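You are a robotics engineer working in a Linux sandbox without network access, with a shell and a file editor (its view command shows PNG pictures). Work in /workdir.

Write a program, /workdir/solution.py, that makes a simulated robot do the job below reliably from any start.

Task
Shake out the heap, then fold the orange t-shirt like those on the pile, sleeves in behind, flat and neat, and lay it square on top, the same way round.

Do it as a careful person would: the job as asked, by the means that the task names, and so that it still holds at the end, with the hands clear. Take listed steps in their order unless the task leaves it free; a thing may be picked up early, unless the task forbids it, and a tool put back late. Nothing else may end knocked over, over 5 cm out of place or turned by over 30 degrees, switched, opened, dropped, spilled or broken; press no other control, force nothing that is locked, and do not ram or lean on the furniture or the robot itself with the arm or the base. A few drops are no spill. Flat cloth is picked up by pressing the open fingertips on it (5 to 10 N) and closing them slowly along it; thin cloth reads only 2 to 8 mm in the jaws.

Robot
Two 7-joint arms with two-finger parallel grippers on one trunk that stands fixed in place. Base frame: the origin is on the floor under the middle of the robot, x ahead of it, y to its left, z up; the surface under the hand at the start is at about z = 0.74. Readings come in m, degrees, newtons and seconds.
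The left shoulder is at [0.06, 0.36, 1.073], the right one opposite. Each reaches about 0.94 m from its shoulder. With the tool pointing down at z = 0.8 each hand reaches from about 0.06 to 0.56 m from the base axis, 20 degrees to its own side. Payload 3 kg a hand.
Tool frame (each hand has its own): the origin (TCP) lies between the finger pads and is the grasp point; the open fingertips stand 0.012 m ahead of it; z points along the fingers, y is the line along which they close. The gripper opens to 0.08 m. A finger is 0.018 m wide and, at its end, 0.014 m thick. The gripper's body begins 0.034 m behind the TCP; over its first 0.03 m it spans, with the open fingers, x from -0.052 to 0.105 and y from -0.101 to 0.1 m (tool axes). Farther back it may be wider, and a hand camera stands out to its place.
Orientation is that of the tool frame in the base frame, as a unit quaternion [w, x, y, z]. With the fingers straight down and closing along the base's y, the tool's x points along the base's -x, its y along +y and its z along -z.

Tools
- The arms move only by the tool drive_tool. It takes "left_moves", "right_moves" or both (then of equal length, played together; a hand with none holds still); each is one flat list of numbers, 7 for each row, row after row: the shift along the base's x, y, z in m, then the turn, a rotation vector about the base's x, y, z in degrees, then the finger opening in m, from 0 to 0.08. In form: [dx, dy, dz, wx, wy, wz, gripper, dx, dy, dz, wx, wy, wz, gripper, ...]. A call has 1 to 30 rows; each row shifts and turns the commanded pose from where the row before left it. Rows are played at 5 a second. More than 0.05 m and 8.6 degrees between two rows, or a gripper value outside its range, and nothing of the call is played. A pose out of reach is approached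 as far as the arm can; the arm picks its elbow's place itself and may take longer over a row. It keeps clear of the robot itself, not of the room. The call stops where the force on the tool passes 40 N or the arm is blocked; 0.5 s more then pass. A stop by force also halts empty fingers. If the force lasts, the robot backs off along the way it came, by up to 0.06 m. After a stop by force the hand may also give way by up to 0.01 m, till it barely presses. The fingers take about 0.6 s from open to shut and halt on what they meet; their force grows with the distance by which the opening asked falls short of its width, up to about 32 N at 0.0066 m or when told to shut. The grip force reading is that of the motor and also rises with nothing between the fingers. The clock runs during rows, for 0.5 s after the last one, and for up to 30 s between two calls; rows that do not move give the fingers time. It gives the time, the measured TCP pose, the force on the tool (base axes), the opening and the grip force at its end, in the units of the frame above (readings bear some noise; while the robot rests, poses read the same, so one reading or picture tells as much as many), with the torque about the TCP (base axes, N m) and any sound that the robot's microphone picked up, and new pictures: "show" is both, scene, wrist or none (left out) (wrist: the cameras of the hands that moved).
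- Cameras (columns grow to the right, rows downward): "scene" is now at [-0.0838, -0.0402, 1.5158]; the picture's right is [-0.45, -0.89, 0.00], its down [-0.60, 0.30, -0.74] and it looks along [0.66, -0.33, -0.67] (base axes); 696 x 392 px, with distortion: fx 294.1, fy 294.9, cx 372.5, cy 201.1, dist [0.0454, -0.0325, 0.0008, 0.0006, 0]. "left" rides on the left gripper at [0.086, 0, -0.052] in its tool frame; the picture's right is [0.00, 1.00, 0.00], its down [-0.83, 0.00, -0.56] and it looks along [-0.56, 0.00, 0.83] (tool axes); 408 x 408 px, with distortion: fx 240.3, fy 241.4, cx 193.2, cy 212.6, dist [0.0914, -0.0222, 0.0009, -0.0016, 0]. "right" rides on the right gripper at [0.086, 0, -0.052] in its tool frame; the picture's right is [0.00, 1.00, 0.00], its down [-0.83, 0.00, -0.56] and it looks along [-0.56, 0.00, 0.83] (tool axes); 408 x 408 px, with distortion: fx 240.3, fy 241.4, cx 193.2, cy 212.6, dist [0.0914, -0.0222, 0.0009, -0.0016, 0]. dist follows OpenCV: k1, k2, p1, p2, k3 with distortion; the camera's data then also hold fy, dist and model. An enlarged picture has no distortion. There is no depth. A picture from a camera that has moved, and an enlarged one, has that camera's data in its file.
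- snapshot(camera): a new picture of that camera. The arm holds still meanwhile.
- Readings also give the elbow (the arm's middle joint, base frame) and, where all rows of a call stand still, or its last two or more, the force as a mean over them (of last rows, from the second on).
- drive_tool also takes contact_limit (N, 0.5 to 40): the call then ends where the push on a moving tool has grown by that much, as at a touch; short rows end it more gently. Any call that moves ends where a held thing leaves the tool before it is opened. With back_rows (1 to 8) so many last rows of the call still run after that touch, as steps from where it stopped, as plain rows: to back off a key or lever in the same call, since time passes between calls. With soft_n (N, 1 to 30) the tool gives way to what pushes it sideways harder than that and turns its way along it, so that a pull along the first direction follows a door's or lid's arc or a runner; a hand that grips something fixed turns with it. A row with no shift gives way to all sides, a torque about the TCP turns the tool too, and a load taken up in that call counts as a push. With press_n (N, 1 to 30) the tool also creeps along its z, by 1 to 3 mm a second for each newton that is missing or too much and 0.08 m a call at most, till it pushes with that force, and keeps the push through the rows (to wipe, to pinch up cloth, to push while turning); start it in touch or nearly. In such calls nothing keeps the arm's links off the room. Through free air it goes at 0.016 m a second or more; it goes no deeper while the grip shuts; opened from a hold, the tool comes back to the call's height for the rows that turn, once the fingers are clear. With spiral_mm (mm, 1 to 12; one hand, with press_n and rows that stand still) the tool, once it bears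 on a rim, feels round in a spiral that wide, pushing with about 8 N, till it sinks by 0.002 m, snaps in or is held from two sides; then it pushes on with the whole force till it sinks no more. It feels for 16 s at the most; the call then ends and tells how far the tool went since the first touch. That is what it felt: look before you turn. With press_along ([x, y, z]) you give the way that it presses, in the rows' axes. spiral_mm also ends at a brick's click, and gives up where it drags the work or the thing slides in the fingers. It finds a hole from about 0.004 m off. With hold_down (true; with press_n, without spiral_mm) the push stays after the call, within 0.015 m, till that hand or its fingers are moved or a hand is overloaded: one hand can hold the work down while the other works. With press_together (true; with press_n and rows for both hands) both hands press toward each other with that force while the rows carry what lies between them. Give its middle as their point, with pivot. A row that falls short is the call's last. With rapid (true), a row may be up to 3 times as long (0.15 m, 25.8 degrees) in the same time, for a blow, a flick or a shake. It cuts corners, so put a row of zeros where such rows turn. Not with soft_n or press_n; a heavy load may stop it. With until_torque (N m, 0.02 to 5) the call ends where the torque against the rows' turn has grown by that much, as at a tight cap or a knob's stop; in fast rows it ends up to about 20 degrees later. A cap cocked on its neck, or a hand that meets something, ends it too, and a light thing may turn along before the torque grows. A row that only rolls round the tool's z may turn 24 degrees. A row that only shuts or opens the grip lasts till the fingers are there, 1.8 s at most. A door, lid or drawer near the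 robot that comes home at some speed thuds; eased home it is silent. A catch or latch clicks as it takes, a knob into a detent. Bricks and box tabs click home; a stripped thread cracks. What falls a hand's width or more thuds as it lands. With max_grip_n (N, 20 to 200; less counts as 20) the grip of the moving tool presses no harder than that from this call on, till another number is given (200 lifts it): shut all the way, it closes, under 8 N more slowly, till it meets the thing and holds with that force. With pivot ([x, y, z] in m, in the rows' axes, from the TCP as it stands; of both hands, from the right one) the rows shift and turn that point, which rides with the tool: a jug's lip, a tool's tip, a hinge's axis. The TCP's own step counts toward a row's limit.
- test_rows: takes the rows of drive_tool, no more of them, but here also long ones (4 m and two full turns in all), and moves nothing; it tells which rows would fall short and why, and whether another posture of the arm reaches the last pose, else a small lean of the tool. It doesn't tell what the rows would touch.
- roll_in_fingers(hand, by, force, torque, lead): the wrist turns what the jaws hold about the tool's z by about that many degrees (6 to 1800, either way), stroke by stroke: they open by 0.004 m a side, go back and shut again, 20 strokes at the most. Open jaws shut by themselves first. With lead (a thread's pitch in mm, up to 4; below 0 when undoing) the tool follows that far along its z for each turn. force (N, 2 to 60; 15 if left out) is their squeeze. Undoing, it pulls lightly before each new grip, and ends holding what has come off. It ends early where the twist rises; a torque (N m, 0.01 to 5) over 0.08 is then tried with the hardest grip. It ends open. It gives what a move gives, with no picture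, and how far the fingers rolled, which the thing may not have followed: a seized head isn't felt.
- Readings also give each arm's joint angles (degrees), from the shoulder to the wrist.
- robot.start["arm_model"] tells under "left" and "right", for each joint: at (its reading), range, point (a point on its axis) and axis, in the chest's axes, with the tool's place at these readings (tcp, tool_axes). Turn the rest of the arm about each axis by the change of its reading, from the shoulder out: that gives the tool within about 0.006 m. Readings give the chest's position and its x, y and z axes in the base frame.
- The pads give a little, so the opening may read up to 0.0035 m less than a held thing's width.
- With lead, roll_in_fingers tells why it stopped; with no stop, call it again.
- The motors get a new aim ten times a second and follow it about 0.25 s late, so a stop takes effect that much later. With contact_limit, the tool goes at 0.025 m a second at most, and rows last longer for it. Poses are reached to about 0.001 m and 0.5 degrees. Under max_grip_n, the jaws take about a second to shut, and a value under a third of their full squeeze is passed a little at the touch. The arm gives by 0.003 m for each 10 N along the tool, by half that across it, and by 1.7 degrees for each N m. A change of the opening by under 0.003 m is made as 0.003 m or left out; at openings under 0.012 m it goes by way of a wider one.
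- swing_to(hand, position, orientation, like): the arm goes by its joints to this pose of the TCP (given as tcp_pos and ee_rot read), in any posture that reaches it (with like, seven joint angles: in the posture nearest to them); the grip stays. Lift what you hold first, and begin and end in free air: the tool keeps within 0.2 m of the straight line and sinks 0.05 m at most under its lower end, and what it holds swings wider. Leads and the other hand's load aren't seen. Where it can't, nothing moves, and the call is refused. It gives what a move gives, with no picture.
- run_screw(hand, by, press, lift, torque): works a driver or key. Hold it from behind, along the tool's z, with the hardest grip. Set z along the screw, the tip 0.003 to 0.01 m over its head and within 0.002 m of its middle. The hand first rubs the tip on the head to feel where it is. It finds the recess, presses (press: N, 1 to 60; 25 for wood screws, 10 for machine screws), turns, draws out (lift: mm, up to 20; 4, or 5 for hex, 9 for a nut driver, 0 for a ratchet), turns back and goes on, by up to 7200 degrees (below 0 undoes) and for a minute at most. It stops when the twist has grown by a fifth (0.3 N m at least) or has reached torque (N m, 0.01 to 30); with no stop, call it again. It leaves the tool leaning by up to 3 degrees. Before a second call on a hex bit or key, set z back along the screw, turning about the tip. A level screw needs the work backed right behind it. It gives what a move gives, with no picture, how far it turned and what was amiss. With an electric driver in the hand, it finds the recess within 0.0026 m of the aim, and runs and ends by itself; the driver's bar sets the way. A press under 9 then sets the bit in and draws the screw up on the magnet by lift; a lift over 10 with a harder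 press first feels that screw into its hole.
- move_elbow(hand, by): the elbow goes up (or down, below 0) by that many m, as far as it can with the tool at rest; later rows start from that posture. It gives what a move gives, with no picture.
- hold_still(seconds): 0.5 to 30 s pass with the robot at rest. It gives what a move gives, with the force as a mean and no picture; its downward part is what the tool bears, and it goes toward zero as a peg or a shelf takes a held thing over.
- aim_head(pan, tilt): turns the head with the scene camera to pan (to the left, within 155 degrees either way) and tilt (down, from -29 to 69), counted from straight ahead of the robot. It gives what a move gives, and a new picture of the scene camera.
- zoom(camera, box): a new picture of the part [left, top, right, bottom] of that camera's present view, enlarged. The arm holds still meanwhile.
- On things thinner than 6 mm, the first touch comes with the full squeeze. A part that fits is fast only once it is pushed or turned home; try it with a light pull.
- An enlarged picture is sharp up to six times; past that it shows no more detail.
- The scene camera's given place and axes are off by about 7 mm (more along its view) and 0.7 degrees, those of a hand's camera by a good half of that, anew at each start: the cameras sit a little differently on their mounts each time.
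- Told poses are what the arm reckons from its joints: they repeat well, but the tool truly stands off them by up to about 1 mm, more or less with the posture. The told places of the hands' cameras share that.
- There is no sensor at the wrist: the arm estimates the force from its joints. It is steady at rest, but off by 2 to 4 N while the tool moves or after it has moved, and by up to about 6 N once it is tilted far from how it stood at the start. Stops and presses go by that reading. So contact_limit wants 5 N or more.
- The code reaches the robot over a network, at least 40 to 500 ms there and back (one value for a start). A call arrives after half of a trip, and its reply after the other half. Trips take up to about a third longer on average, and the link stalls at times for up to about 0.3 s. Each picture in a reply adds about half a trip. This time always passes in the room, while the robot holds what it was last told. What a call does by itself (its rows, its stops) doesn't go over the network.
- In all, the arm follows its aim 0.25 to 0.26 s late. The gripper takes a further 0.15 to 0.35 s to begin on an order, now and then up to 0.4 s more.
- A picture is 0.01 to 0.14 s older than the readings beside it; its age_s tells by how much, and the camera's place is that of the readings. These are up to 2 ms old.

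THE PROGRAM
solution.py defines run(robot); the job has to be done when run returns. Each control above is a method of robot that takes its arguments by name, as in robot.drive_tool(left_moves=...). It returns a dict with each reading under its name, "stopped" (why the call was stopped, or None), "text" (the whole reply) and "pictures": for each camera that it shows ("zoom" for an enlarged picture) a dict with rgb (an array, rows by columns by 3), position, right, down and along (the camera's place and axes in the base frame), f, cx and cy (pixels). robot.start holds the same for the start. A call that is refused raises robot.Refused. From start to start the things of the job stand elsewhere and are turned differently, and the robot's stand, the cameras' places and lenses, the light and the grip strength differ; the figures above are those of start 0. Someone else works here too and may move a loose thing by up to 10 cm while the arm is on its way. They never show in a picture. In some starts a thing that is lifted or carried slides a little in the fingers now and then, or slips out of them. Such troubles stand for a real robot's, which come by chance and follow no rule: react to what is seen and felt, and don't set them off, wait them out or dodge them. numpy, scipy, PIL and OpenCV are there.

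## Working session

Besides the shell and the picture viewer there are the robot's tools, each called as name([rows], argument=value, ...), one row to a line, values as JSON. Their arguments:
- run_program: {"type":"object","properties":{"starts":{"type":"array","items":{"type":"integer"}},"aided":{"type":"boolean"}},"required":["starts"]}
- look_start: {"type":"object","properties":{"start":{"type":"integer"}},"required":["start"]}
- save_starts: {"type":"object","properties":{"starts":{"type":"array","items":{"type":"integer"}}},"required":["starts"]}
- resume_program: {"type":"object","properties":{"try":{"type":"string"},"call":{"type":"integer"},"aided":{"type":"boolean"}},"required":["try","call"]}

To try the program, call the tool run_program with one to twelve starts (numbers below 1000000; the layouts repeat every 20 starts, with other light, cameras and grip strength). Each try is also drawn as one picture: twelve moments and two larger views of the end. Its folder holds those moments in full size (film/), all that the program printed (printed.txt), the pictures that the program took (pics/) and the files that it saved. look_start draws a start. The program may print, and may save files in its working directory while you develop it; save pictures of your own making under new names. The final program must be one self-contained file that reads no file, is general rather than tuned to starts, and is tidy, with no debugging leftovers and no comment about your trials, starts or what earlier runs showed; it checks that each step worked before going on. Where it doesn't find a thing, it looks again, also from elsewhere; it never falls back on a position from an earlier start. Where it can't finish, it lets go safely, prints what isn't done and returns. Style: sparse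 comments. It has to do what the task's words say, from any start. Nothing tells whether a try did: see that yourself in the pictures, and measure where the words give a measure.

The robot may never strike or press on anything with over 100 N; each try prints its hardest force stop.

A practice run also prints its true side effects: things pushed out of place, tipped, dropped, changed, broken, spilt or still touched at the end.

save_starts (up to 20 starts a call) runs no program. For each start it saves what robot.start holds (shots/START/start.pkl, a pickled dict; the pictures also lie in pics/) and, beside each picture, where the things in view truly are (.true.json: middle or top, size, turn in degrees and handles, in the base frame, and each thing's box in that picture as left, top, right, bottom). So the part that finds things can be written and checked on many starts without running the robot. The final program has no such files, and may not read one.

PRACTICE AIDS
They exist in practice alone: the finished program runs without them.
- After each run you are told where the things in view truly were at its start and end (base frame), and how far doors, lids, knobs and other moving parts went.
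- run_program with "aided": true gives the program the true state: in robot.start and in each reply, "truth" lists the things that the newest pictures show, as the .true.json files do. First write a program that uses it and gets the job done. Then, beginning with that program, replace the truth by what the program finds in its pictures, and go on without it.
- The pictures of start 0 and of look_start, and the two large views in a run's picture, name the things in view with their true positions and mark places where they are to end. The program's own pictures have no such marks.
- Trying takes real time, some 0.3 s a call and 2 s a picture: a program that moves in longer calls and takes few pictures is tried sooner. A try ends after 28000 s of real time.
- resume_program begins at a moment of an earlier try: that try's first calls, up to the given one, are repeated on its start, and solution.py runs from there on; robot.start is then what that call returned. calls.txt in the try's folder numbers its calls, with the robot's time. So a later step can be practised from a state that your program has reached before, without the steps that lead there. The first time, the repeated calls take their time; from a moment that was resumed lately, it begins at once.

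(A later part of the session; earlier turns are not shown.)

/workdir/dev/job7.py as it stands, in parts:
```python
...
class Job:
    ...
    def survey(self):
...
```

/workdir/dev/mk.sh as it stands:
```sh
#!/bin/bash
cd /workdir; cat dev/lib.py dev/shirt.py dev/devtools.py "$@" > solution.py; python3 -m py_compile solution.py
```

```bash
cd /workdir; cat dev/lib.py dev/shirt.py
```

```text
import re

import numpy as np
import cv2
from scipy.ndimage import map_coordinates
from scipy.optimize import least_squares
from scipy.spatial.transform import Rotation as Rot

HANDS = ('left', 'right')
SIDE = {'left': 1, 'right': -1}
OTHER = {'left': 'right', 'right': 'left'}
OPEN = 0.08
TIP = 0.012
UP = np.array([0.0, 0.0, 1.0])
DOWNWARD = Rot.from_euler('y', 180, degrees=True)


class Retry(Exception):
    """A step did not work out."""


def vec(*a):
    return np.array(a, float)


def at(xy, z):
    return vec(xy[0], xy[1], z)


def norm(v):
    return float(np.linalg.norm(v))


def unit(v):
    return np.asarray(v, float) / max(norm(v), 1e-9)


def heading(v):
    return float(np.degrees(np.arctan2(v[1], v[0])))


def toward(angle):
    return vec(np.cos(np.radians(angle)), np.sin(np.radians(angle)))


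def wrap(a):
    return (a + 180) % 360 - 180


# ---------------------------------------------------------------- pictures

def project(pic, points):
    d = np.asarray(points, float) - pic['position']
    z = np.maximum(d @ pic['along'], 1e-3)
    x, y = d @ pic['right'] / z, d @ pic['down'] / z
    k = pic.get('dist')
    if k is not None:
        r2 = np.minimum(x * x + y * y, 2.5)
        g = 1 + k[0] * r2 + k[1] * r2 * r2
        x, y = (x * g + 2 * k[2] * x * y + k[3] * (r2 + 2 * x * x),
                y * g + k[2] * (r2 + 2 * y * y) + 2 * k[3] * x * y)
    return np.stack([pic['cx'] + pic['f'] * x, pic['cy'] + pic.get('fy', pic['f']) * y], -1)


def axes(pic):
    return np.stack([pic['right'], pic['down'], pic['along']], 1)


def remounted(pic, error):
    """The picture with its camera shifted and turned on its mount."""
    old = axes(pic)
    new = old @ Rot.from_rotvec(error[3:]).as_matrix()
    return dict(pic, position=pic['position'] + old @ error[:3], right=new[:, 0], down=new[:, 1], along=new[:, 2])


def onto_level(eye, points, z):
    """Slides points along their lines of sight to the height z."""
    d = np.asarray(points, float) - eye
    return eye + d * ((z - eye[2]) / d[..., 2:])


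class Sheet:
    """A plane sampled as an image."""

    def __init__(self, origin, rows, cols, size, res):
        self.origin, self.rows, self.cols, self.res = origin, rows, cols, res
        self.shape = (int(size[0] / res), int(size[1] / res))
        r, c = np.indices(self.shape)
        self.grid = self.point(np.stack([c, r], -1))

    def point(self, px):
        px = np.asarray(px, float)
        return self.origin + self.res * (px[..., :1] * self.cols + px[..., 1:] * self.rows)

    def pixel(self, p):
        d = np.asarray(p, float) - self.origin
        return np.stack([d @ self.cols, d @ self.rows], -1) / self.res

    def paint(self, pic):
        uv = project(pic, self.grid).astype(np.float32)
        h, w = pic['rgb'].shape[:2]
        seen = (uv[..., 0] >= 0) & (uv[..., 0] <= w - 1) & (uv[..., 1] >= 0) & (uv[..., 1] <= h - 1)
        return cv2.remap(pic['rgb'], uv[..., 0], uv[..., 1], cv2.INTER_LINEAR), seen


def table_sheet(z):
    return Sheet(vec(1.1, 0.7, z), vec(-1, 0, 0), vec(0, -1, 0), (0.9, 1.3), 0.002)


def redness(rgb):
    im = cv2.GaussianBlur(rgb.astype(np.float32), (0, 0), 0.8)
    return np.log((im[..., 0] + 4) / (im[..., 1] + 4))


def yellowness(rgb):
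    im = cv2.GaussianBlur(rgb.astype(np.float32), (0, 0), 1.2)
    return np.log((im[..., 0] + 4) / (im[..., 2] + 4))


def disc(r):
    return cv2.getStructuringElement(cv2.MORPH_ELLIPSE, (2 * r + 1, 2 * r + 1))


def grow(mask, r):
    return cv2.dilate(mask.astype(np.uint8), disc(r)) > 0


def shrink(mask, r):
    return cv2.erode(mask.astype(np.uint8), disc(r)) > 0


def blobs(mask, least):
    _, labels, stats, _ = cv2.connectedComponentsWithStats(mask.astype(np.uint8))
    return [labels == i for i in np.argsort(-stats[1:, 4]) + 1 if stats[i, 4] >= least]


def fill(mask):
    outlines, _ = cv2.findContours(mask.astype(np.uint8), cv2.RETR_EXTERNAL, cv2.CHAIN_APPROX_NONE)
    return cv2.drawContours(np.zeros(mask.shape, np.uint8), outlines, -1, 1, -1) > 0


def outline(mask):
    outlines, _ = cv2.findContours(mask.astype(np.uint8), cv2.RETR_EXTERNAL, cv2.CHAIN_APPROX_NONE)
    return max(outlines, key=len)[:, 0].astype(float)


def wood_grain(sheet, pic):
    """The fine pattern of the bare table top, and where it is seen."""
    im, seen = sheet.paint(pic)
    red, yellow = redness(im), yellowness(im)
    tinted = seen & (yellow > 0.25)
    level = np.percentile(red[tinted], 35) if tinted.any() else 0.0
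    bare = shrink(tinted & (red < level + 0.15), 4)
    grey = np.log(im.astype(np.float32).sum(-1) + 10)
    return cv2.GaussianBlur(grey, (0, 0), 1.2) - cv2.GaussianBlur(grey, (0, 0), 6), bare


def grain_matches(sheet, one, two, half=20, reach=20):
    """Pairs of points on the sheet that show the same spot of the table in two views."""
    (a, bare_a), (b, bare_b) = one, two
    pairs, m = [], half + reach
    for r in range(m, sheet.shape[0] - m, 16):
        for c in range(m, sheet.shape[1] - m, 16):
            window = np.s_[r - half:r + half + 1, c - half:c + half + 1]
            if not (bare_a[window].all() and bare_b[window].mean() > 0.9):
                continue
            score = cv2.matchTemplate(b[r - m:r + m + 1, c - m:c + m + 1], a[window], cv2.TM_CCOEFF_NORMED)
            _, best, _, (x, y) = cv2.minMaxLoc(score)
            if best < 0.6 or not (0 < x < 2 * reach and 0 < y < 2 * reach):
                continue
            (l, _, rr), (u, _, d) = score[y, x - 1:x + 2], score[y - 1:y + 2, x]
            dx = 0.5 * (l - rr) / min(l + rr - 2 * best, -1e-6)
            dy = 0.5 * (u - d) / min(u + d - 2 * best, -1e-6)
            pairs.append([(c, r), (c + x + dx - reach, r + y + dy - reach)])
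    return sheet.point(np.array(pairs).reshape(-1, 2, 2))


def calibrate(head, views, z):
    """Mount errors of the cameras and the table's height, from the grain that they all see."""
    names = ('scene',) + HANDS
    errors = {n: np.zeros(6) for n in names}
    sigma = np.concatenate([[0.006] * 3, [0.01] * 3] + [[0.003] * 3, [0.006] * 3] * 2 + [[0.001]])
    prior = z
    for _ in range(2):
        sheet = table_sheet(z)
        shown = remounted(head, errors['scene'])
        grain = wood_grain(sheet, shown)
        rays = []
        for name, pic in views:
            fixed = remounted(pic, errors[name])
            pairs = grain_matches(sheet, wood_grain(sheet, fixed), grain)
            if len(pairs):
                rays.append((name, pic, (pairs[:, 0] - fixed['position']) @ axes(fixed),
                             (pairs[:, 1] - shown['position']) @ axes(shown)))

        def unpack(x):
            x = x * sigma
            return {n: x[6 * i:6 * i + 6] for i, n in enumerate(names)}, prior + x[-1]

        def hit(pic, error, dirs, level):
            pic = remounted(pic, error)
            return onto_level(pic['position'], pic['position'] + dirs @ axes(pic).T, level)[:, :2]

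        def misfit(x):
            e, level = unpack(x)
            gaps = [(hit(pic, e[n], own, level) - hit(head, e['scene'], heads, level)).ravel() / 0.001
                    for n, pic, own, heads in rays]
            return np.concatenate([0.5 * x] + gaps)

        fit = least_squares(misfit, np.zeros(19), loss='soft_l1')
        errors, z = unpack(fit.x)
    log('calibration', [len(r[2]) for r in rays], np.median(abs(fit.fun[19:])).round(2), round(z, 4), {n: e.round(4).tolist() for n, e in errors.items()})  # dev
    return errors, z


# ------------------------------------------------------------------- arms

def steps(a, b):
    return {h: (b[h][0] - a[h][0], (b[h][1] * a[h][1].inv()).as_rotvec(degrees=True)) for h in a}


def effort(moves, shift, turn):
    return max(max(norm(d) / shift, norm(w) / turn) for d, w in moves.values())


class Body:
    """Moves the hands through waypoints and takes corrected pictures."""

    def __init__(self, robot):
        self.robot = robot
        self.state = dict(robot.start)
        self.grip = {h: OPEN if self.state[h + '_opening'] > 0.03 else 0.0 for h in HANDS}
        chest = np.array(self.state.get('chest position', (0, 0, 1.073)), float)
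        self.shoulder = {h: chest + vec(0.06, 0.36 * SIDE[h], 0) for h in HANDS}
        self.errors = {n: np.zeros(6) for n in ('scene',) + HANDS}
        self.view = None
        self.gaze = None

    def pos(self, h):
        return np.array(self.state[h + '_tcp_pos'], float)

    def rot(self, h):
        w, x, y, z = self.state[h + '_ee_rot']
        return Rot.from_quat([x, y, z, w])

    def bearing(self, h, p):
        return heading(p[:2] - self.shoulder[h][:2])

    def spin_near(self, h, p, spin, period=360):
        """The equivalent turn of the hand that lies best within the wrist's range."""
        middle = self.bearing(h, p) - SIDE[h] * (45 if period == 360 else 20)
        return middle + (spin - middle + period / 2) % period - period / 2

    def spin(self, h):
        x, y, z, w = (self.rot(h) * DOWNWARD.inv()).as_quat()
        return self.spin_near(h, self.pos(h), np.degrees(2 * np.arctan2(z, w)))

    def lean(self, h, p):
        """How far the fingers must point away from the shoulder for the wrist to reach p."""
        d = p - self.shoulder[h]
        a = np.radians(np.arange(0, 80.0, 0.25))
        span = np.hypot(norm(d[:2]) - 0.207 * np.sin(a) - 0.0885 * np.cos(a), d[2] + 0.207 * np.cos(a) - 0.0885 * np.sin(a))
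        easy = np.nonzero(span <= np.interp(d[2], [-0.22, 0.0, 0.3, 0.5], [0.705, 0.67, 0.665, 0.675]))[0]
        return float(np.degrees(a[easy[0] if len(easy) else np.argmin(span)]))

    def attitude(self, h, p, spin, tilt):
        """Fingers down, turned by spin; tilt is a level vector in degrees toward which they point."""
        out = toward(self.bearing(h, p))
        lean = self.lean(h, p)
        if lean > 0:
            tilt = tilt + out * max(0.0, lean - tilt @ out)
        return Rot.from_rotvec([tilt[1], -tilt[0], 0], degrees=True) * Rot.from_euler('z', spin, degrees=True) * DOWNWARD

    def course(self, paths, step):
        """Poses a row apart; paths: hand -> list of dicts with any of p, spin, tilt and grip."""
        now = {h: dict(p=self.pos(h), spin=self.spin(h), tilt=None, grip=self.grip[h]) for h in paths}
        for h, state in now.items():
            z = self.rot(h).as_matrix()[:, 2]
            tilt = unit(z[:2]) * np.degrees(np.arccos(np.clip(-z[2], -1, 1)))
            rest = tilt - toward(self.bearing(h, state['p'])) * self.lean(h, state['p'])
            state['tilt'] = tilt if norm(rest) > 3 else np.zeros(2)
        course = []
        for i in range(max(len(p) for p in paths.values())):
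            goal = {h: {**now[h], **(paths[h][i] if i < len(paths[h]) else {})} for h in paths}

            def poses(t):
                mixed = {h: [now[h][k] + (goal[h][k] - now[h][k]) * t for k in ('p', 'spin', 'tilt')] for h in paths}
                return {h: (m[0], self.attitude(h, *m), goal[h]['grip']) for h, m in mixed.items()}

            ts = np.linspace(0, 1, 13)
            fine = [poses(t) for t in ts]
            spent = np.cumsum([0] + [effort(steps(a, b), step, 8.0) + 1e-6 for a, b in zip(fine, fine[1:])])
            count = max(1, int(np.ceil(spent[-1] - 0.01)))
            course += [poses(t) for t in np.interp(np.linspace(0, spent[-1], count + 1)[1:], spent, ts)]
            now = goal
        return course

    def take(self, reply):
        self.state.update(reply)
        return reply

    def play(self, rows, **options):
        """Returns how many of the rows were played."""
        reply = self.take(self.robot.drive_tool(**{h + '_moves': [float(v) for row in r for v in row] for h, r in rows.items()}, **options))
        for h, r in rows.items():
            self.grip[h] = r[-1][6]
        if reply['stopped']:  # dev
            log('  stopped:', reply['stopped'][:90])  # dev
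        row = re.search(r'row (\d+)', reply['stopped'] or '')
        return int(row.group(1)) - 1 if row else len(r)

    def move(self, paths, step=0.047, **options):
        """True when the hands got there."""
        course, halts = self.course(paths, step), 0
        goal = course[-1]
        while course:
            last, rows, source = {h: (self.pos(h), self.rot(h)) for h in paths}, {h: [] for h in paths}, []
            for i, pose in enumerate(course):
                moves = steps(last, pose)
                parts = max(1, int(np.ceil(effort(moves, 0.0499, 8.55))))
                for h, (d, w) in moves.items():
                    rows[h] += [[*d / parts, *w / parts, pose[h][2]]] * parts
                source += [i] * parts
                last = pose
            played = self.play({h: r[:30] for h, r in rows.items()}, **options)
            course = course[source[played]:] if played < len(source) else []
            if self.state['stopped']:
                halts += 1
                if halts > 3 or 'left the tool' not in self.state['stopped']:
                    break
        missed = [h for h in paths if norm(goal[h][0] - self.pos(h)) > 0.012]
        for h in missed:  # dev
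            log('  short', h, goal[h][0].round(3), self.pos(h), self.state[h + '_joint angles'])  # dev
        return not missed

    def swing(self, h, p, spin, tilt=np.zeros(2)):
        """Takes a free hand to p with the elbow up."""
        x, y, z, w = self.attitude(h, p, spin, tilt).as_quat()
        bearing = self.bearing(h, p)
        like = [-SIDE[h] * bearing, 10, 0, 110, 0, 60, -SIDE[h] * (bearing - spin)]
        try:
            self.take(self.robot.swing_to(hand=h, position=[float(v) for v in p], orientation=[w, x, y, z], like=like))
        except self.robot.Refused as e:
            log('  refused', e)  # dev
            self.move({h: [dict(p=p, spin=spin, tilt=tilt)]})

    def holds(self, h, least=0.0008):
        return self.grip[h] == 0 and self.state[h + '_opening'] > least

    def snap(self, camera):
        return remounted(self.robot.snapshot(camera=camera)['pictures'][camera], self.errors[camera])

    def aim(self, pan, tilt):
        if self.gaze != (pan, tilt):
            self.gaze = (pan, tilt)
            self.view = self.take(self.robot.aim_head(pan=pan, tilt=tilt))['pictures']['scene']

    def zoom(self, points):
        """An enlarged head picture that takes in the points."""
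        uv = project(self.view, points)
        size = vec(*self.view['rgb'].shape[1::-1])
        low, high = np.clip(uv.min(0), 0, size - 20), np.clip(uv.max(0), 20, size)
        reply = self.robot.zoom(camera='scene', box=[int(v) for v in (*low, *high)])
        return remounted(reply['pictures']['zoom'], self.errors['scene'])


# ------------------------------------------------------------------ shirt

# The flat shirt: u across it from its middle, v down it from the collar's top, in m.
TOP_EDGE = np.array([(0.0, 0.017), (0.035, 0.014), (0.06, 0.008), (0.0785, 0.0), (0.092, 0.012), (0.14, 0.036), (0.212, 0.063)])
BADGE_V = 0.205
LENGTH = 0.685
FOLD_U = 0.14
FOLDED = vec(0.28, 0.365)
PILE_RIM = vec(0.132, 0.147)
PILE_TAPER = 0.039
PILE_TOP = 0.039


class Frame:
    """The shirt's own axes on the table; angle is the heading from the collar to the hem."""

    def __init__(self, origin, angle):
        self.origin, self.angle = origin, angle
        self.basis = np.array([toward(angle + 90), toward(angle)])

    def point(self, u, v):
        return self.origin + vec(u, v) @ self.basis

    def local(self, xy):
        return (xy - self.origin) @ self.basis.T


def edge_distance(sheet, mask):
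    """A function that tells how far points lie outside the mask."""
    m = mask.astype(np.uint8)
    field = cv2.distanceTransform(1 - m, cv2.DIST_L2, 5) - cv2.distanceTransform(m, cv2.DIST_L2, 5)
    field = cv2.GaussianBlur(field, (0, 0), 0.8) * sheet.res

    def distance(xy):
        px = sheet.pixel(np.concatenate([xy, np.full(xy.shape[:-1] + (1,), sheet.origin[2])], -1))
        return map_coordinates(field, [px[..., 1], px[..., 0]], order=1, mode='nearest')
    return distance


def find_collar(sheet, mask):
    """Fits the neckline and shoulders to the mask's outline: frame, half the neck's extra width, misfit."""
    u = np.linspace(-0.2, 0.2, 101)
    v = np.interp(abs(u), *TOP_EDGE.T)
    weight = np.where(abs(u) < 0.11, 1.0, 0.4)
    distance = edge_distance(sheet, mask)
    rim = sheet.point(outline(mask))[:, :2]

    def gaps(x):
        frame = Frame(x[:2], x[2] * 500)
        return weight * distance(frame.origin + np.stack([u + x[3] * np.clip(u / 0.0785, -1, 1), v], 1) @ frame.basis)

    guesses = []
    for i in range(0, len(rim), 2):
        ahead = np.roll(rim, -i, 0)[:130]
        other = ahead[np.argmin(abs(np.linalg.norm(ahead - rim[i], axis=1) - 0.157))]
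        guesses += [vec(*(rim[i] + other) / 2, (heading(other - rim[i]) + turn) / 500, 0) for turn in (-90, 90)]
    inside = [x for x in guesses if distance(Frame(x[:2], x[2] * 500).point(0, 0.1)[None])[0] < -0.05]
    fits = [least_squares(lambda x: np.append(gaps(x), 0.5 * x[3]), x, loss='soft_l1', f_scale=0.002, diff_step=None, x_scale=0.01)
            for x in sorted(inside, key=lambda x: np.mean(abs(gaps(x))))[:6]]
    if not fits:
        return None, 0.0, 1.0
    best = min(fits, key=lambda f: f.cost)
    return Frame(best.x[:2], best.x[2] * 500), best.x[3], float(np.mean(abs(best.fun)))


def ink(im, mask):
    red = cv2.GaussianBlur(im[..., 0].astype(np.float32), (0, 0), 0.6)
    return (red < 0.68 * cv2.morphologyEx(red, cv2.MORPH_CLOSE, disc(12))) & shrink(mask, 2)


def find_print(sheet, dark):
    """The shirt's frame from the badge and the lettering below it, or None."""
    xy = sheet.grid[..., :2]
    solid = grow(shrink(fill(dark), 9), 9)
    for blob in blobs(solid, int(0.0016 / sheet.res ** 2)):
        badge = xy[blob]
        centre = badge.mean(0)
        spread = np.sqrt(np.linalg.eigvalsh(np.cov(badge.T)))
        letters = xy[dark & ~grow(blob, 3)]
        letters = letters[np.linalg.norm(letters - centre, axis=1) < 0.125]
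        if spread[1] > 1.7 * spread[0] or len(letters) * sheet.res ** 2 < 0.0012:
            continue
        down = unit(np.median(letters, 0) - centre)
        for _ in range(3):
            depth = (letters - centre) @ down
            row = letters[abs(depth - np.median(depth)) < 0.028]
            across = np.linalg.eigh(np.cov(row.T))[1][:, 0]
            down = across * np.sign(across @ down)
        if unit(row.mean(0) - centre) @ down > 0.93 and len(row) > 0.6 * len(letters):
            return Frame(centre - BADGE_V * down, heading(down))
    return None


def find_pile(sheet, mask):
    """The frame (u to the left, v to the collar) of the pile's top shirt, from the two edges that face away from the head."""
    rim = sheet.point(outline(mask))[:, :2]
    centre, (width, length), angle = cv2.minAreaRect(rim.astype(np.float32))
    if abs(min(width, length) - FOLDED[0]) > 0.06 or abs(max(width, length) - FOLDED[1]) > 0.06:
        return None
    frame = Frame(vec(*centre), (angle + 45) % 90 - 45)
    for _ in range(3):
        u, v = frame.local(rim).T
        left, far = (u > 0.08) & (abs(v) < 0.12), (v > 0.08) & (abs(u) < 0.11)
        slope, side = np.polyfit(v[left], u[left], 1)
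        frame = Frame(frame.point(side - PILE_RIM[0], np.mean(v[far]) - PILE_RIM[1]), frame.angle + np.degrees(slope - PILE_TAPER))
    return frame


def table_edges(sheet, im):
    """x of the table top's near edge and y of its right edge."""
    shade = cv2.GaussianBlur(np.log(im[..., :2].sum(-1) + 10.0), (0, 0), 1) + yellowness(im)
    x, y = sheet.grid[:, 0, 0], sheet.grid[0, :, 1]
    near = np.gradient(np.median(shade[:, abs(y) < 0.2], 1)) * (abs(x - 0.36) < 0.08)
    right = np.gradient(np.median(shade[abs(x - 0.7) < 0.25], 0)) * (abs(y + 0.38) < 0.09)
    return x[np.argmin(near)] + 0.015, y[np.argmin(right)]
```

```bash
cd /workdir; cat dev/job7.py
```

```text
# -------------------------------------------------------------------- job

LEVEL = np.zeros(2)
TWO_LAYERS, FOUR_LAYERS = 0.0008, 0.0053
SHOULDER = vec(0.195, 0.076)
HALF = 0.372


class Job:
    def __init__(self, robot):
        self.b = Body(robot)
        self.z = 0.74
        self.pile = None
        self.on_pile = False

    # looking

    def look_table(self):
        self.b.aim(0, 45)
        return self.b.zoom([vec(x, y, self.z) for x in (0.3, 1.0) for y in (-0.48, 0.6)])

    def survey(self):
        b = self.b
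        views = [(h, b.robot.start['pictures'][h]) for h in HANDS]
        for stops in ({'left': (0.52, 0.2, -75), 'right': (0.72, -0.3, 100)}, {'left': (0.6, 0.62, -90), 'right': (0.55, -0.2, 60)}):
            b.move({h: [dict(p=vec(x, y, self.z + 0.3), spin=s)] for h, (x, y, s) in stops.items()})
            views += [(h, b.snap(h)) for h in HANDS]
        b.move({h: [dict(p=self.berth(h), spin=0.0)] for h in HANDS})
        head = self.look_table()
        b.errors, self.z = calibrate(head, views, self.z)
        head = remounted(head, b.errors['scene'])
        dump('survey', dict(head=head, z=self.z, truth=b.state.get('truth')))  # dev
        self.sheet = table_sheet(self.z)
        self.xy = self.sheet.grid[..., :2]
        im, seen = self.sheet.paint(head)
        self.edges = vec(*table_edges(self.sheet, im))
        self.top = (self.xy > self.edges + 0.02).all(-1) & (self.xy[..., 0] < 1.0)
        self.wood = np.median(redness(im)[seen & self.top])
        for pan, tilt in ((0, 45), (25, 45), (45, 40)):
            b.aim(pan, tilt)
            if self.locate_pile(head if pan == 0 else b.snap('scene')):
                return True
        return False

    def orange(self, im, seen):
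        return (redness(im) > self.wood + 0.18) & seen

    def locate_pile(self, pic):
        sheet = table_sheet(self.z + PILE_TOP)
        for mask in blobs(fill(self.orange(*sheet.paint(pic))), 15000):
            frame = find_pile(sheet, mask)
            if frame is not None and frame.origin[1] > 0.15:
                log('pile', frame.origin.round(4), round(frame.angle, 2))  # dev
                self.pile = frame
                flat = self.sheet.pixel(onto_level(pic['position'], sheet.point(outline(mask)), self.z))
                self.pile_mask = grow(cv2.fillPoly(np.zeros(mask.shape, np.uint8), [np.int32(flat.round())], 1), 4)
                self.pile_y = min(frame.point(-FOLDED[0] / 2, v)[1] for v in (-0.18, 0.18))
                return True
        return False

    def shirt(self, name):
        """The shirt beside the pile, and its print."""
        pic = self.look_table()
        im, seen = self.sheet.paint(pic)
        found = blobs(fill(self.orange(im, seen) & ~self.pile_mask), 1000)
        self.im = im  # dev
        save(name, im)  # dev
        note(self.b, name)  # dev
        dump(name, dict(pic=pic, wood=self.wood, z=self.z, pile=self.pile_mask))  # dev
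        if not found:
            raise Retry('the shirt is not in sight')
        return found[0], ink(im, found[0])

    def edge_at(self, mask, y, end):
        """x of the near (end = min) or far (max) edge of the shirt on the line y."""
        lines = [self.xy[mask & (abs(self.xy[..., 1] - y - d) < 0.002)][:, 0] for d in (-0.02, -0.01, 0, 0.01, 0.02)]
        if not all(len(line) for line in lines):
            raise Retry('the shirt does not lie where it was laid')
        return float(np.median([end(line) for line in lines]))

    def corner(self, h, mask, score):
        """A place and turn for pinching the part of the mask that scores highest within the hand's reach."""
        xy = self.xy[mask & self.top]
        reach = np.linalg.norm(xy - self.b.shoulder[h][:2], axis=1)
        xy = xy[(reach > 0.36) & (reach < 0.83)]
        if len(xy) < 200:
            raise Retry('the shirt is out of reach')
        tip = xy[np.argmax(score(xy))]
        d = np.linalg.norm(xy - tip, axis=1)
        p, spin = xy[d < 0.03].mean(0), heading(xy[d < 0.06].mean(0) - tip)
        return p, self.b.bearing(h, p) if self.b.lean(h, at(p, self.z)) > 3 else self.b.spin_near(h, p, spin, 180)

    # handling

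    def berth(self, h):
        return vec(0.45, SIDE[h] * 0.58, self.z + 0.3)

    def pinch(self, targets, width=0.05, above=0.008, force=7, least=TWO_LAYERS, tilts=None):
        """Presses the open fingertips on the cloth and closes them; returns the hands that caught too little."""
        b = self.b
        there = b.move({h: [dict(p=at(p, self.z + above + np.clip(b.pos(h)[2] - self.z, 0.06, 0.13)), spin=spin, tilt=(tilts or {}).get(h, LEVEL), grip=width),
                            dict(p=at(p, self.z + TIP + above))] for h, (p, spin) in targets.items()})
        if not there and max(norm(b.pos(h)[:2] - p) for h, (p, _) in targets.items()) > 0.012:
            raise Retry('a hand did not get to the cloth')
        closing = [width, *np.linspace(width, 0, 6)]
        for _ in range(3):
            if closing:
                closing = closing[b.play({h: [[0] * 6 + [w] for w in closing] for h in targets}, press_n=force):]
        note(b, 'pinched')  # dev
        missed = [h for h in targets if not b.holds(h, least)]
        b.move({h: [dict(grip=width), {}, dict(p=b.pos(h) + 0.04 * UP)] if h in missed else [dict(p=b.pos(h) + 0.012 * UP)] for h in targets})
        return missed

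    def take(self, targets, **how):
        if self.pinch(targets, **how):
            raise Retry('the pinch caught nothing')

    def let_go(self, hands, opening=0.05):
        b = self.b
        b.move({h: [dict(grip=opening), {}, dict(p=b.pos(h) + 0.07 * UP)] for h in hands}, step=0.025)

    def check_hold(self, hands, least=TWO_LAYERS):
        if not all(self.b.holds(h, least) for h in hands):
            raise Retry('the shirt slipped in the fingers')

    def carry(self, *stops, step=0.047):
        there = self.b.move({h: [s[h] for s in stops] for h in stops[0]}, step=step)
        self.check_hold(stops[0])
        if not there:
            raise Retry('an arm was stopped on its way')

    def lifted(self, hands, height):
        return {h: dict(p=at(self.b.pos(h), max(self.b.pos(h)[2], self.z + height))) for h in hands}

    def shake(self, hands, size=0.09):
        rows = [[0, 0, dz, 0, 0, 0, 0] for dz in [-size, size] * 2] + [[0] * 7] * 2
        self.b.play({h: rows for h in hands}, rapid=True)
        self.check_hold(hands)

    def settle(self):
        self.b.take(self.b.robot.hold_still(seconds=1.0))

    def pair(self, x, y, height):
        """The hands side by side, the shirt spanned between them."""
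        return {h: dict(p=vec(x, y + SIDE[h] * self.span / 2, self.z + height), spin=-SIDE[h] * 90.0, tilt=LEVEL) for h in HANDS}

    def abreast(self, middle, angle, height, tilts=(0, 0), lead=0.0):
        """The left hand beyond the right one in the direction angle, each tilted toward the left."""
        side = toward(angle + 90)
        return {h: dict(p=at(middle + SIDE[h] * self.span / 2 * toward(angle) + (h == 'left') * lead * side, self.z + height), spin=angle, tilt=tilt * side)
                for h, tilt in zip(HANDS, tilts)}

    # shaking out

    def take_heap(self):
        b = self.b
        mask, dark = self.shirt('heap')
        frame, middle = find_print(self.sheet, dark), self.xy[mask].mean(0)
        b.swing('right', at(np.clip(middle, (0.5, -0.4), (0.7, 0.0)) - (0.05, 0), self.z + 0.36), 0.0, vec(-12, 0))
        im, seen = self.sheet.paint(b.snap('right'))
        red = redness(im)
        bare = seen & self.top & ~grow(mask | self.pile_mask, 15)
        close = fill(seen & (red > np.median(red[bare]) + 0.18)) & self.top & ~self.pile_mask if bare.any() else mask & seen
        if (close & mask).sum() < 0.6 * max(close.sum(), 1000):
            raise Retry('the shirt has moved')
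        foot = blobs(mask & (close | ~seen), 1)[0]
        middle = self.xy[foot].mean(0)
        if frame is not None and foot.sum() * self.sheet.res ** 2 > 0.08:
            target = self.corner('right', foot, lambda xy: frame.local(xy) @ (1, -0.5))
        else:
            target = self.corner('right', foot, lambda xy: np.linalg.norm(xy - middle, axis=1))
        save('wrist', im, [self.sheet.pixel(at(target[0], self.z))])  # dev
        self.take({'right': target})

    def take_tail(self):
        """Shakes the shirt from the right hand and takes its lowest end with the left; returns the span between them."""
        b = self.b
        spot, way = vec(self.edges[0] + 0.12, self.pile_y - 0.18), toward(-48)
        self.carry({'right': dict(p=at((b.pos('right')[:2] + spot) / 2, self.z + 0.45), spin=45.0, tilt=LEVEL)}, {'right': dict(p=at(spot, self.z + 0.86))})
        self.shake(['right'])
        self.settle()
        for drag, height in ((0.33, 0.57), (0.42, 0.47), (0.48, 0.37), (0.52, 0.25)):
            hand = spot + drag * way
            self.carry({'right': dict(p=at(hand, self.z + height))}, step=0.035)
            mask, _ = self.shirt('tail')
            if (mask & self.top & ((self.xy - hand) @ way < -0.15) & (self.xy[..., 0] < hand[0])).sum() > 300:
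                p, spin = self.corner('left', mask, lambda xy: np.linalg.norm(xy - hand, axis=1) * ((xy - hand) @ way < -0.15) * (xy[:, 0] < hand[0]))
                self.take({'left': (p, spin)})
                return np.hypot(height, norm(p - hand))
        raise Retry('no end of the shirt lies on the table')

    def spread(self, span, x=0.6, y=-0.06, height=0.64):
        """Shakes the shirt between both hands and parts them until its upper edge is nearly straight."""
        b = self.b
        self.span = span
        self.carry(self.lifted(HANDS, 0.25), self.pair(x, y, height))
        b.aim(0, 28)
        sheet = Sheet(vec(x, y + 0.5, self.z + height + 0.06), -UP, vec(0, -1, 0), (0.7, 1.0), 0.002)
        for k in range(4):
            if k == 1:
                self.shake(HANDS)
            cloth = self.orange(*sheet.paint(b.zoom(sheet.point([[40, 0], [460, 0], [40, 350], [460, 350]]))))
            w = int(self.span * 0.3 / sheet.res)
            sag = np.argmax(cloth[:, 250 - w:250 + w], 0).max() * sheet.res - 0.06
            log('span', round(self.span, 3), 'sag', round(sag, 3))  # dev
            if k and (sag < 0.03 or k == 3 or self.span >= 0.8):
                break
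            if sag >= 0.03:
                self.span = min(0.8, np.hypot(self.span, 2.25 * sag) + 0.004)
                self.carry(self.pair(x, y, height), step=0.015)

    def lay(self, y):
        """Drags the hanging shirt onto the table, toward the robot."""
        x = self.edges[0] + 0.03
        if self.b.pos('left')[2] < self.z + 0.3:
            self.carry(self.pair(0.55, y, 0.53))
        self.carry(self.pair(x + 0.4, y, 0.53))
        self.carry(self.pair(x + 0.4, y, 0.45), self.pair(x, y, 0.075), step=0.035)
        return self.shirt('diagonal')

    def lies_open(self, mask, dark):
        """True when the shirt lies face up with its collar to the far right."""
        frame, _, misfit = find_collar(self.sheet, mask)
        if frame is None:
            return False
        badge = np.linalg.norm(frame.local(self.xy[dark]) - (0, BADGE_V), axis=1) < 0.06
        log('collar', frame.origin.round(3), round(frame.angle), round(misfit, 4), 'badge', badge.sum())  # dev
        return misfit < 0.0035 and abs(wrap(frame.angle - 135)) < 25 and badge.sum() > 250

    def shake_out(self):
        """Leaves the shirt spread face up; the other sleeve is taken as long as it shows the wrong side."""
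        b = self.b
        self.take_heap()
        for _ in range(4):
            self.spread(self.take_tail())
            if self.lies_open(*self.lay(self.pile_y + 0.23 - self.span / 2)):
                self.let_go(HANDS, 0.06)
                return
            mask, _ = self.lay(self.edges[1] - 0.06 + self.span / 2)
            self.let_go(['right'])
            self.take({'right': self.corner('right', mask, lambda xy: xy[:, 0])})
            self.let_go(['left'])
            b.swing('left', self.berth('left'), 0.0)
        raise Retry('the shirt did not come open')

    # folding

    def take_shoulders(self):
        b = self.b
        b.swing('right', vec(0.42, -0.55, self.z + 0.2), 0.0)
        frame, wider, misfit = find_collar(self.sheet, self.shirt('shoulder')[0])
        if misfit > 0.004:
            raise Retry('the shoulders do not lie flat')
        log('collar', frame.origin.round(3), round(frame.angle), round(wider, 4), round(misfit, 4))  # dev
        targets = {h: (frame.point(-SIDE[h] * (SHOULDER[0] + wider), SHOULDER[1]), frame.angle % 360 - 180 - SIDE[h] * 90) for h in HANDS}
        b.swing('left', at(targets['left'][0] + vec(-0.03, 0.05), self.z + 0.12), targets['left'][1])
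        missed = self.pinch(targets, 0.036)
        if missed:
            self.take({h: targets[h] for h in missed}, force=9)

    def lay_hem(self, y):
        """Drags the lower half onto the table, face down; returns the hem's x."""
        drop, goal, shift = LENGTH - SHOULDER[1], self.edges[0] + 0.338, 0.0
        for attempt in range(3):
            self.carry(self.lifted(HANDS, 0.2), self.pair(0.58, y, drop + 0.13))
            self.shake(HANDS)
            self.carry(self.pair(0.785, y, drop + 0.07))
            x = goal + shift
            self.carry(self.pair(x - 0.085, y, drop - 0.035), self.pair(x - 0.18, y, drop - 0.08), self.pair(goal - 0.34, y, 0.29), step=0.03)
            mask, _ = self.shirt('hem')
            hem = self.edge_at(mask, y - FOLD_U, max)
            skew = self.edge_at(mask, y + 0.1, max) - hem
            log('hem', round(hem, 3), 'skew', round(skew, 3))  # dev
            if -0.016 < hem - goal < 0.022 and abs(skew) < 0.028:
                return hem
            shift += np.clip(goal - hem, -0.04, 0.04)
        raise Retry('the hem did not come to lie straight')

    def halve(self):
        """Lays the upper half, face up, on the lower one; returns the middle line's y and the hem's x."""
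        b = self.b
        self.span = 2 * SHOULDER[0]
        y = float(np.clip(self.pile_y - 0.235, -0.035, 0.01))
        hem, high = self.lay_hem(y), 0.125
        end = hem - LENGTH + HALF + np.sqrt((HALF - SHOULDER[1] - 0.018) ** 2 - (high - 0.027) ** 2) - 0.008
        self.carry(self.pair(end - 0.1, y, 0.2), self.pair(end, y, high), step=0.03)
        for _ in range(3):
            short = HALF - (LENGTH - 0.002 - hem + self.edge_at(self.shirt('halving')[0], y - FOLD_U, min))
            log('short', round(short, 3))  # dev
            if short < 0.005:
                break
            end += min(0.04, 1.8 * short)
            self.carry(self.pair(end, y, high), step=0.02)
        self.carry(self.pair(end, y, 0.03), self.pair(end + 0.02, y, 0.028), step=0.02)
        b.move({h: [dict(grip=0.035), {}, dict(p=b.pos(h) + vec(0.02, 0, 0.07))] for h in HANDS}, step=0.025)
        b.swing('left', vec(0.5, 0.55, self.z + 0.25), 0.0)
        b.swing('right', vec(0.4, -0.5, self.z + 0.14), 0.0)
        return y, hem

    def take_crest(self, y, hem):
        """Takes all layers at both ends of the line where the right side is to fold."""
        mask, dark = self.shirt('halved')
        frame, fold = find_print(self.sheet, dark), self.edge_at(mask, y - FOLD_U, min)
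        if frame is None:
            raise Retry('the print does not show after halving')
        badge, turn = frame.point(0, BADGE_V), wrap(frame.angle - 180)
        half, skew = badge[0] + BADGE_V - fold, self.edge_at(mask, y + 0.08, min) - fold
        log('halved: fold', round(fold, 3), 'half', round(half, 3), 'by hem', round(0.683 - hem + fold, 3), 'skew', round(skew, 3), 'badge', round(badge[1] - y, 3), 'turn', round(turn, 1))  # dev
        if abs(half - HALF) > 0.025 or abs(skew) > 0.025 or abs(badge[1] - y) > 0.03 or abs(turn) > 10:
            raise Retry('the halves do not lie square')
        slope = np.radians(turn - 2.5) / 2

        def crest(x):
            return vec(x, (y + badge[1] - 0.008) / 2 - FOLD_U - 0.003 + slope * (x - badge[0])), 0.0

        places = {'left': min(fold + HALF - 0.06, hem - 0.022), 'right': fold + 0.022}
        missed = HANDS
        for inward in (0.0, 0.008, 0.016):
            missed = self.pinch({h: crest(places[h] - SIDE[h] * inward) for h in missed}, 0.075, 0.014, 9, FOUR_LAYERS, {'right': vec(10, 0)})
            if not missed:
                return
        raise Retry('the pinch did not catch all layers')

    def hang(self):
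        """Hangs the halved shirt taut by the crest, so that the right side falls behind, and finds the pile again."""
        b = self.b
        left, right = b.pos('left')[:2], b.pos('right')[:2]
        middle, self.span = (left + right) / 2, norm(left - right)
        self.carry(self.abreast(middle + (0, 0.03), 0.0, 0.15), self.abreast(middle + (0.04, 0.08), 0.0, 0.42, (-15, 15)), self.abreast(vec(0.6, -0.08), 40.0, 0.58))
        self.span += 0.016
        self.carry(self.abreast(vec(0.6, -0.08), 40.0, 0.58))
        self.shake(HANDS, 0.07)
        self.check_hold(HANDS, FOUR_LAYERS - 0.0005)
        self.locate_pile(self.look_table())
        b.aim(0, 30)  # dev
        sheet = Sheet(at(vec(0.6, -0.08) + 0.3 * toward(40), self.z + 0.63), -UP, at(-toward(40), 0), (0.6, 0.6), 0.0015)  # dev
        save('face', sheet.paint(b.zoom(sheet.point([[0, 0], [400, 0], [0, 400], [400, 400]])))[0])  # dev
        note(b, 'face')  # dev

    def drape(self):
        """Lays the left side on the pile, the front over it, and the right side under the front."""
        b, pile = self.b, self.pile

        def over(u, v, height, *more):
            return self.abreast(pile.point(u, v - 0.161 + self.span / 2), pile.angle, PILE_TOP + height, *more)

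        turn = next(u for u in np.arange(0.18, -0.3, -0.005) if norm(over(u, 0.025, 0.27)['right']['p'] - b.shoulder['right']) < 0.925)
        lead = min(0.04, 0.18 - turn)
        self.carry(over(-0.22, 0.02, 0.57, (-25, 25)), over(-0.11, 0.04, 0.53, (-25, 35)))
        self.settle()
        self.on_pile = True
        self.carry(over(-0.02, 0.04, 0.46, (-25, 40)), over(min(0.09, turn), 0.025, 0.35, (-25, 55)),
                   over(turn, 0.025, 0.29, (-25, 65), lead), over(turn, 0.025, 0.24, (-25, 65), lead), step=0.025)
        self.carry(over(0.0, 0.012, 0.16, (-15, 45)), over(-0.12, 0.0, 0.035, (15, 30)), step=0.025)
        note(b, 'placed')  # dev
        away = at(-pile.basis[0], 0)
        b.move({h: [dict(grip=0.035), {}, dict(p=b.pos(h) + 0.05 * away + 0.005 * UP), dict(p=b.pos(h) + 0.07 * away + 0.08 * UP)] for h in HANDS}, step=0.025)
        b.swing('right', self.berth('right'), 0.0)

    def overhead(self, u, v):
        """A picture straight down on the pile from the left hand."""
        b, pile = self.b, self.pile
        b.swing('left', at(pile.point(u - 0.06, v), self.z + 0.41), pile.angle - 90, 22 * pile.basis[0])
        return b.snap('left')

    def inspect(self):
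        pics = [self.overhead(u, v) for u, v in ((0, 0), (0, -0.12), (0.12, 0))]
        self.b.swing('left', vec(0.35, 0.8, self.z + 0.3), 0.0)
        report(self, pics)  # dev

    # recovery

    def set_down(self):
        """Puts whatever is held on the free part of the table and clears the hands."""
        b = self.b
        held = [h for h in HANDS if b.holds(h)][-1:]
        for h in ('right', 'left'):
            if h not in held:
                b.move({h: [dict(grip=OPEN), {}, self.lifted([h], 0.2)[h]]})
                b.swing(h, self.berth(h), 0.0)
        for h in held:
            spot = vec(self.edges[0] + 0.24, self.pile_y - 0.3)
            b.move({h: [dict(p=at(b.pos(h), max(b.pos(h)[2], self.z + 0.3)), tilt=LEVEL), dict(p=at(spot, self.z + 0.8), spin=0.0)]})
            self.settle()
            b.move({h: [dict(p=at(spot + (0.06, 0.04), self.z + 0.45)), dict(p=at(spot + (0, -0.06), self.z + 0.25)), dict(p=at(spot + (-0.1, -0.1), self.z + 0.06))]}, step=0.035)
            self.let_go([h], OPEN)
            b.swing(h, self.berth(h), 0.0)
            self.on_pile = False

    def start_over(self):
        self.set_down()
        for v in (0.08, 0.0, -0.08):
            if self.on_pile:
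                p = self.pile.point(0.0, v)
                self.b.swing('left', at(p, self.z + 0.2), 0.0)
                self.pinch({'left': (p, 0.0)}, 0.06, PILE_TOP + 0.025)
                self.set_down()
        self.on_pile = False
        self.locate_pile(self.look_table())

    def fold(self):
        self.shake_out()
        self.take_shoulders()
        self.take_crest(*self.halve())
        self.hang()
        self.drape()
        self.inspect()
```

```bash
cd /workdir; cat dev/e8.py dev/devtools.py dev/fakerun.py
```

```text
def report(job, pics):
    b, pile = job.b, job.pile
    b.aim(30, 45)
    sheet = Sheet(at(pile.point(0.22, 0.26), job.z + 0.052), at(-pile.basis[1], 0), at(-pile.basis[0], 0), (0.52, 0.44), 0.001)
    head = b.zoom(sheet.point([[0, 0], [440, 0], [0, 520], [440, 520]]))
    for name, pic in (('final', head), ('above', pics[0])):
        im = sheet.paint(pic)[0].copy()
        cv2.rectangle(im, (220 - 143, 260 - 186), (220 + 143, 260 + 186), (0, 255, 255), 1)
        save(name, im)
    dump('final', dict(head=head, pics=pics, z=job.z, pile=(pile.origin, pile.angle), truth=b.state.get('truth')))
    if b.state.get('truth'):
        t = truth(b)
        log('RESULT', {k: pile.local(np.array(t[k])[..., :2]).round(3).tolist() for k in ('corners', 'own_corners', 'neck')}, 'top', round(t['top_z'] - 0.779, 3))


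def run(robot):
    import traceback
    job = Job(robot)
    log('layout', layout(robot))
    try:
        job.survey()
        for attempt in range(2):
            try:
                if attempt:
                    job.start_over()
                job.fold()
                return
            except Retry as why:
                note(job.b, f'RETRY {why}')
    except Exception:
        log(traceback.format_exc())
import pickle as _pickle
_COUNT = [0]


def log(*a):
    with open('log.txt', 'a') as f:
        print(*a, file=f)


def note(b, name):
    s = b.state
    t = [o for o in s.get('truth', []) if o['name'] == 'orange t-shirt']
    log(f"[{s['time']}] {name}: " + ' '.join(f"{h[0]} {b.pos(h).round(3).tolist()} o={s[h + '_opening']}" for h in HANDS))
    log('      joints', [round(v) for v in s['left_joint angles']], [round(v) for v in s['right_joint angles']], 'force', s['left_force'], s['right_force'])
    if t:
        log('      truth', t[0]['own_corners'], 'neck', t[0]['neck'], 'open', t[0]['lies_open'], 'top', t[0]['top_z'])


def truth(b):
    return [o for o in b.state['truth'] if o['name'] == 'orange t-shirt'][0]


def save(name, im, marks=()):
    _COUNT[0] += 1
    im = np.ascontiguousarray(im[..., ::-1]).copy() if im.ndim == 3 else im.astype(np.uint8) * 255
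    for m in marks:
        cv2.circle(im, (int(round(m[0])), int(round(m[1]))), 4, (0, 255, 0), 1)
    cv2.imwrite(f'v{_COUNT[0]:02d}_{name}.png', im)


def dump(name, thing):
    with open(f'd{_COUNT[0]:02d}_{name}.pkl', 'wb') as f:
        _pickle.dump(thing, f)


def layout(robot):
    known = {(0.626, 0.276): 0, (0.63, 0.231): 1, (0.671, 0.183): 2, (0.632, 0.175): 3, (0.622, 0.307): 4, (0.536, 0.215): 5, (0.63, 0.29): 6, (0.502, 0.202): 7, (0.643, 0.211): 8, (0.667, 0.194): 9, (0.549, 0.239): 10, (0.501, 0.201): 11, (0.651, 0.236): 12, (0.626, 0.188): 13, (0.643, 0.265): 14, (0.526, 0.224): 15, (0.532, 0.154): 16, (0.536, 0.258): 17, (0.594, 0.209): 18, (0.623, 0.243): 19}
    p = vec(*robot.start['left_tcp_pos'][:2])
    return known[min(known, key=lambda k: norm(vec(*k) - p))]
# dry run against a kinematic stub, to catch plain errors
import sys,os,pickle,glob; sys.path.insert(0,'/workdir'); os.makedirs('/tmp/fr',exist_ok=True); os.chdir('/tmp/fr')
import solution as S, numpy as np, cv2
from scipy.spatial.transform import Rotation as Rot
class R:
    class Refused(Exception): pass
    def __init__(s):
        s.start=pickle.load(open('/workdir/shots/1/start.pkl','rb')); s.s=dict(s.start); s.t=0
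        s.s['truth']=[dict(name='orange t-shirt',own_corners=[[0,0,0]]*4,corners=[[0,0,0]]*4,neck=[0,0,0],lies_open=0,top_z=0),dict(name='folded',centre=[.594,.395,.769],yaw=-84)]
    def drive_tool(s,left_moves=None,right_moves=None,rapid=False,**k):
        if left_moves and right_moves: assert len(left_moves)==len(right_moves)
        for h,m in (('left',left_moves),('right',right_moves)):
            if m:
                m=np.reshape(m,(-1,7)); f=3 if rapid else 1
                assert len(m)<=30 and np.linalg.norm(m[:,:3],axis=1).max()<=0.05*f and np.linalg.norm(m[:,3:6],axis=1).max()<=8.6*f,m
                w,x,y,z=s.s[h+'_ee_rot']; r=Rot.from_quat([x,y,z,w])
                for row in m: r=Rot.from_rotvec(row[3:6],degrees=True)*r
                x,y,z,w=r.as_quat(); s.s[h+'_ee_rot']=[w,x,y,z]; s.s[h+'_tcp_pos']=list(np.array(s.s[h+'_tcp_pos'])+m[:,:3].sum(0)); s.s[h+'_opening']=max(m[-1,6],0.007); n=len(m)
        s.s['time']=round(s.s['time']+n*0.2+0.6,1); s.s['stopped']=None
        return dict(s.s)
    def swing_to(s,hand,position,orientation,like):
        s.s[hand+'_tcp_pos']=position; s.s[hand+'_ee_rot']=orientation; s.s['time']+=4; return dict(s.s)
    def hold_still(s,**k): return dict(s.s)
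    def aim_head(s,**k): return dict(s.s)
    def snapshot(s,camera): return dict(s.s)
    def zoom(s,**k): return dict(pictures=dict(zoom=s.start['pictures']['scene']))
if __name__=='__main__':
    if os.path.exists('log.txt'): os.remove('log.txt')
    r=R(); j=S.Job(r); D='/workdir/runs/016_start7/'
    def pic(name): 
        d=pickle.load(open(sorted(glob.glob(D+'d*_'+name+'.pkl'))[0],'rb')); return d.get('pic') or d['head']
    cur=['survey']; j.look_table=lambda: (j.b.aim(0,45), pic(cur[0]))[1]
    S.calibrate=lambda head,views,z:(j.b.errors,0.739)
    old=j.shirt
    def shirt(name):
        cur[0]={'heap':'survey'}.get(name,name); out=old(name); cur[0]='survey'; return out
    j.shirt=shirt
    views=pickle.load(open(D+'d00_survey.pkl','rb'))['views']
    j.b.snap=lambda h: views[5][1]
    print(j.survey(), j.edges, j.pile_y); j.fold(); print(r.s['time']); j.start_over(); print(r.s['time'])
```

```bash
cd /workdir; dev/mk.sh dev/job7.py dev/e8.py; python3 - <<'E'
import re
s=open('dev/fakerun.py').read()
s=s.replace("    print(j.survey(), j.edges, j.pile_y)","    j.lay_hem=lambda y:0.712\n    print(j.survey(), j.edges, j.pile_y)")
open('dev/fakerun.py','w').write(s)
E
timeout 500 python3 dev/fakerun.py; tail -30 /tmp/fr/log.txt | cut -c1-200
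```

```text
True [ 0.351 -0.38 ] 0.182294692888427
125.0
164.8
[54.0] shoulder: l [0.381, 0.412, 0.884] o=0.06 r [0.42, -0.55, 0.939] o=0.06
      joints [8, 7, 5, 111, -1, 62, 13] [1, -10, 4, 132, 1, 58, 5] force [0.0, 0.0, 0.0] [0.0, 0.0, 0.0]
      truth [[0, 0, 0], [0, 0, 0], [0, 0, 0], [0, 0, 0]] neck [0, 0, 0] open 0 top 0
collar [ 0.641 -0.119] 141 0.0014 0.0019
[62.8] pinched: l [0.707, 0.081, 0.759] o=0.007 r [0.457, -0.222, 0.759] o=0.007
      joints [8, 7, 5, 111, -1, 62, 13] [1, -10, 4, 132, 1, 58, 5] force [0.0, 0.0, 0.0] [0.0, 0.0, 0.0]
      truth [[0, 0, 0], [0, 0, 0], [0, 0, 0], [0, 0, 0]] neck [0, 0, 0] open 0 top 0
[67.0] halving: l [0.651, 0.16, 0.864] o=0.007 r [0.651, -0.23, 0.864] o=0.007
      joints [8, 7, 5, 111, -1, 62, 13] [1, -10, 4, 132, 1, 58, 5] force [0.0, 0.0, 0.0] [0.0, 0.0, 0.0]
      truth [[0, 0, 0], [0, 0, 0], [0, 0, 0], [0, 0, 0]] neck [0, 0, 0] open 0 top 0
short 0.001
[78.4] halved: l [0.5, 0.55, 0.989] o=0.035 r [0.4, -0.5, 0.879] o=0.035
      joints [8, 7, 5, 111, -1, 62, 13] [1, -10, 4, 132, 1, 58, 5] force [0.0, 0.0, 0.0] [0.0, 0.0, 0.0]
      truth [[0, 0, 0], [0, 0, 0], [0, 0, 0], [0, 0, 0]] neck [0, 0, 0] open 0 top 0
halved: fold 0.41 half 0.367 by hem 0.381 skew -0.006 badge 0.005 turn -0.8
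[85.2] pinched: l [0.69, -0.183, 0.765] o=0.007 r [0.432, -0.176, 0.765] o=0.007
      joints [8, 7, 5, 111, -1, 62, 13] [1, -10, 4, 132, 1, 58, 5] force [0.0, 0.0, 0.0] [0.0, 0.0, 0.0]
      truth [[0, 0, 0], [0, 0, 0], [0, 0, 0], [0, 0, 0]] neck [0, 0, 0] open 0 top 0
pile [0.5864 0.334 ] 3.84
[92.2] face: l [0.705, 0.008, 1.319] o=0.007 r [0.495, -0.168, 1.319] o=0.007
      joints [8, 7, 5, 111, -1, 62, 13] [1, -10, 4, 132, 1, 58, 5] force [0.0, 0.0, 0.0] [0.0, 0.0, 0.0]
      truth [[0, 0, 0], [0, 0, 0], [0, 0, 0], [0, 0, 0]] neck [0, 0, 0] open 0 top 0
[102.8] placed: l [0.707, 0.222, 0.813] o=0.007 r [0.434, 0.204, 0.813] o=0.007
      joints [8, 7, 5, 111, -1, 62, 13] [1, -10, 4, 132, 1, 58, 5] force [0.0, 0.0, 0.0] [0.0, 0.0, 0.0]
      truth [[0, 0, 0], [0, 0, 0], [0, 0, 0], [0, 0, 0]] neck [0, 0, 0] open 0 top 0
RESULT {'corners': [[-0.294, -0.607], [-0.294, -0.607], [-0.294, -0.607], [-0.294, -0.607]], 'own_corners': [[-0.294, -0.607], [-0.294, -0.607], [-0.294, -0.607], [-0.294, -0.607]], 'neck': [-0.294, -
[142.8] pinched: l [0.666, 0.339, 0.815] o=0.007 r [0.45, -0.58, 1.039] o=0.08
      joints [8, 7, 5, 111, -1, 62, 13] [1, -10, 4, 132, 1, 58, 5] force [0.0, 0.0, 0.0] [0.0, 0.0, 0.0]
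      truth [[0, 0, 0], [0, 0, 0], [0, 0, 0], [0, 0, 0]] neck [0, 0, 0] open 0 top 0
pile [0.5864 0.334 ] 3.84
```

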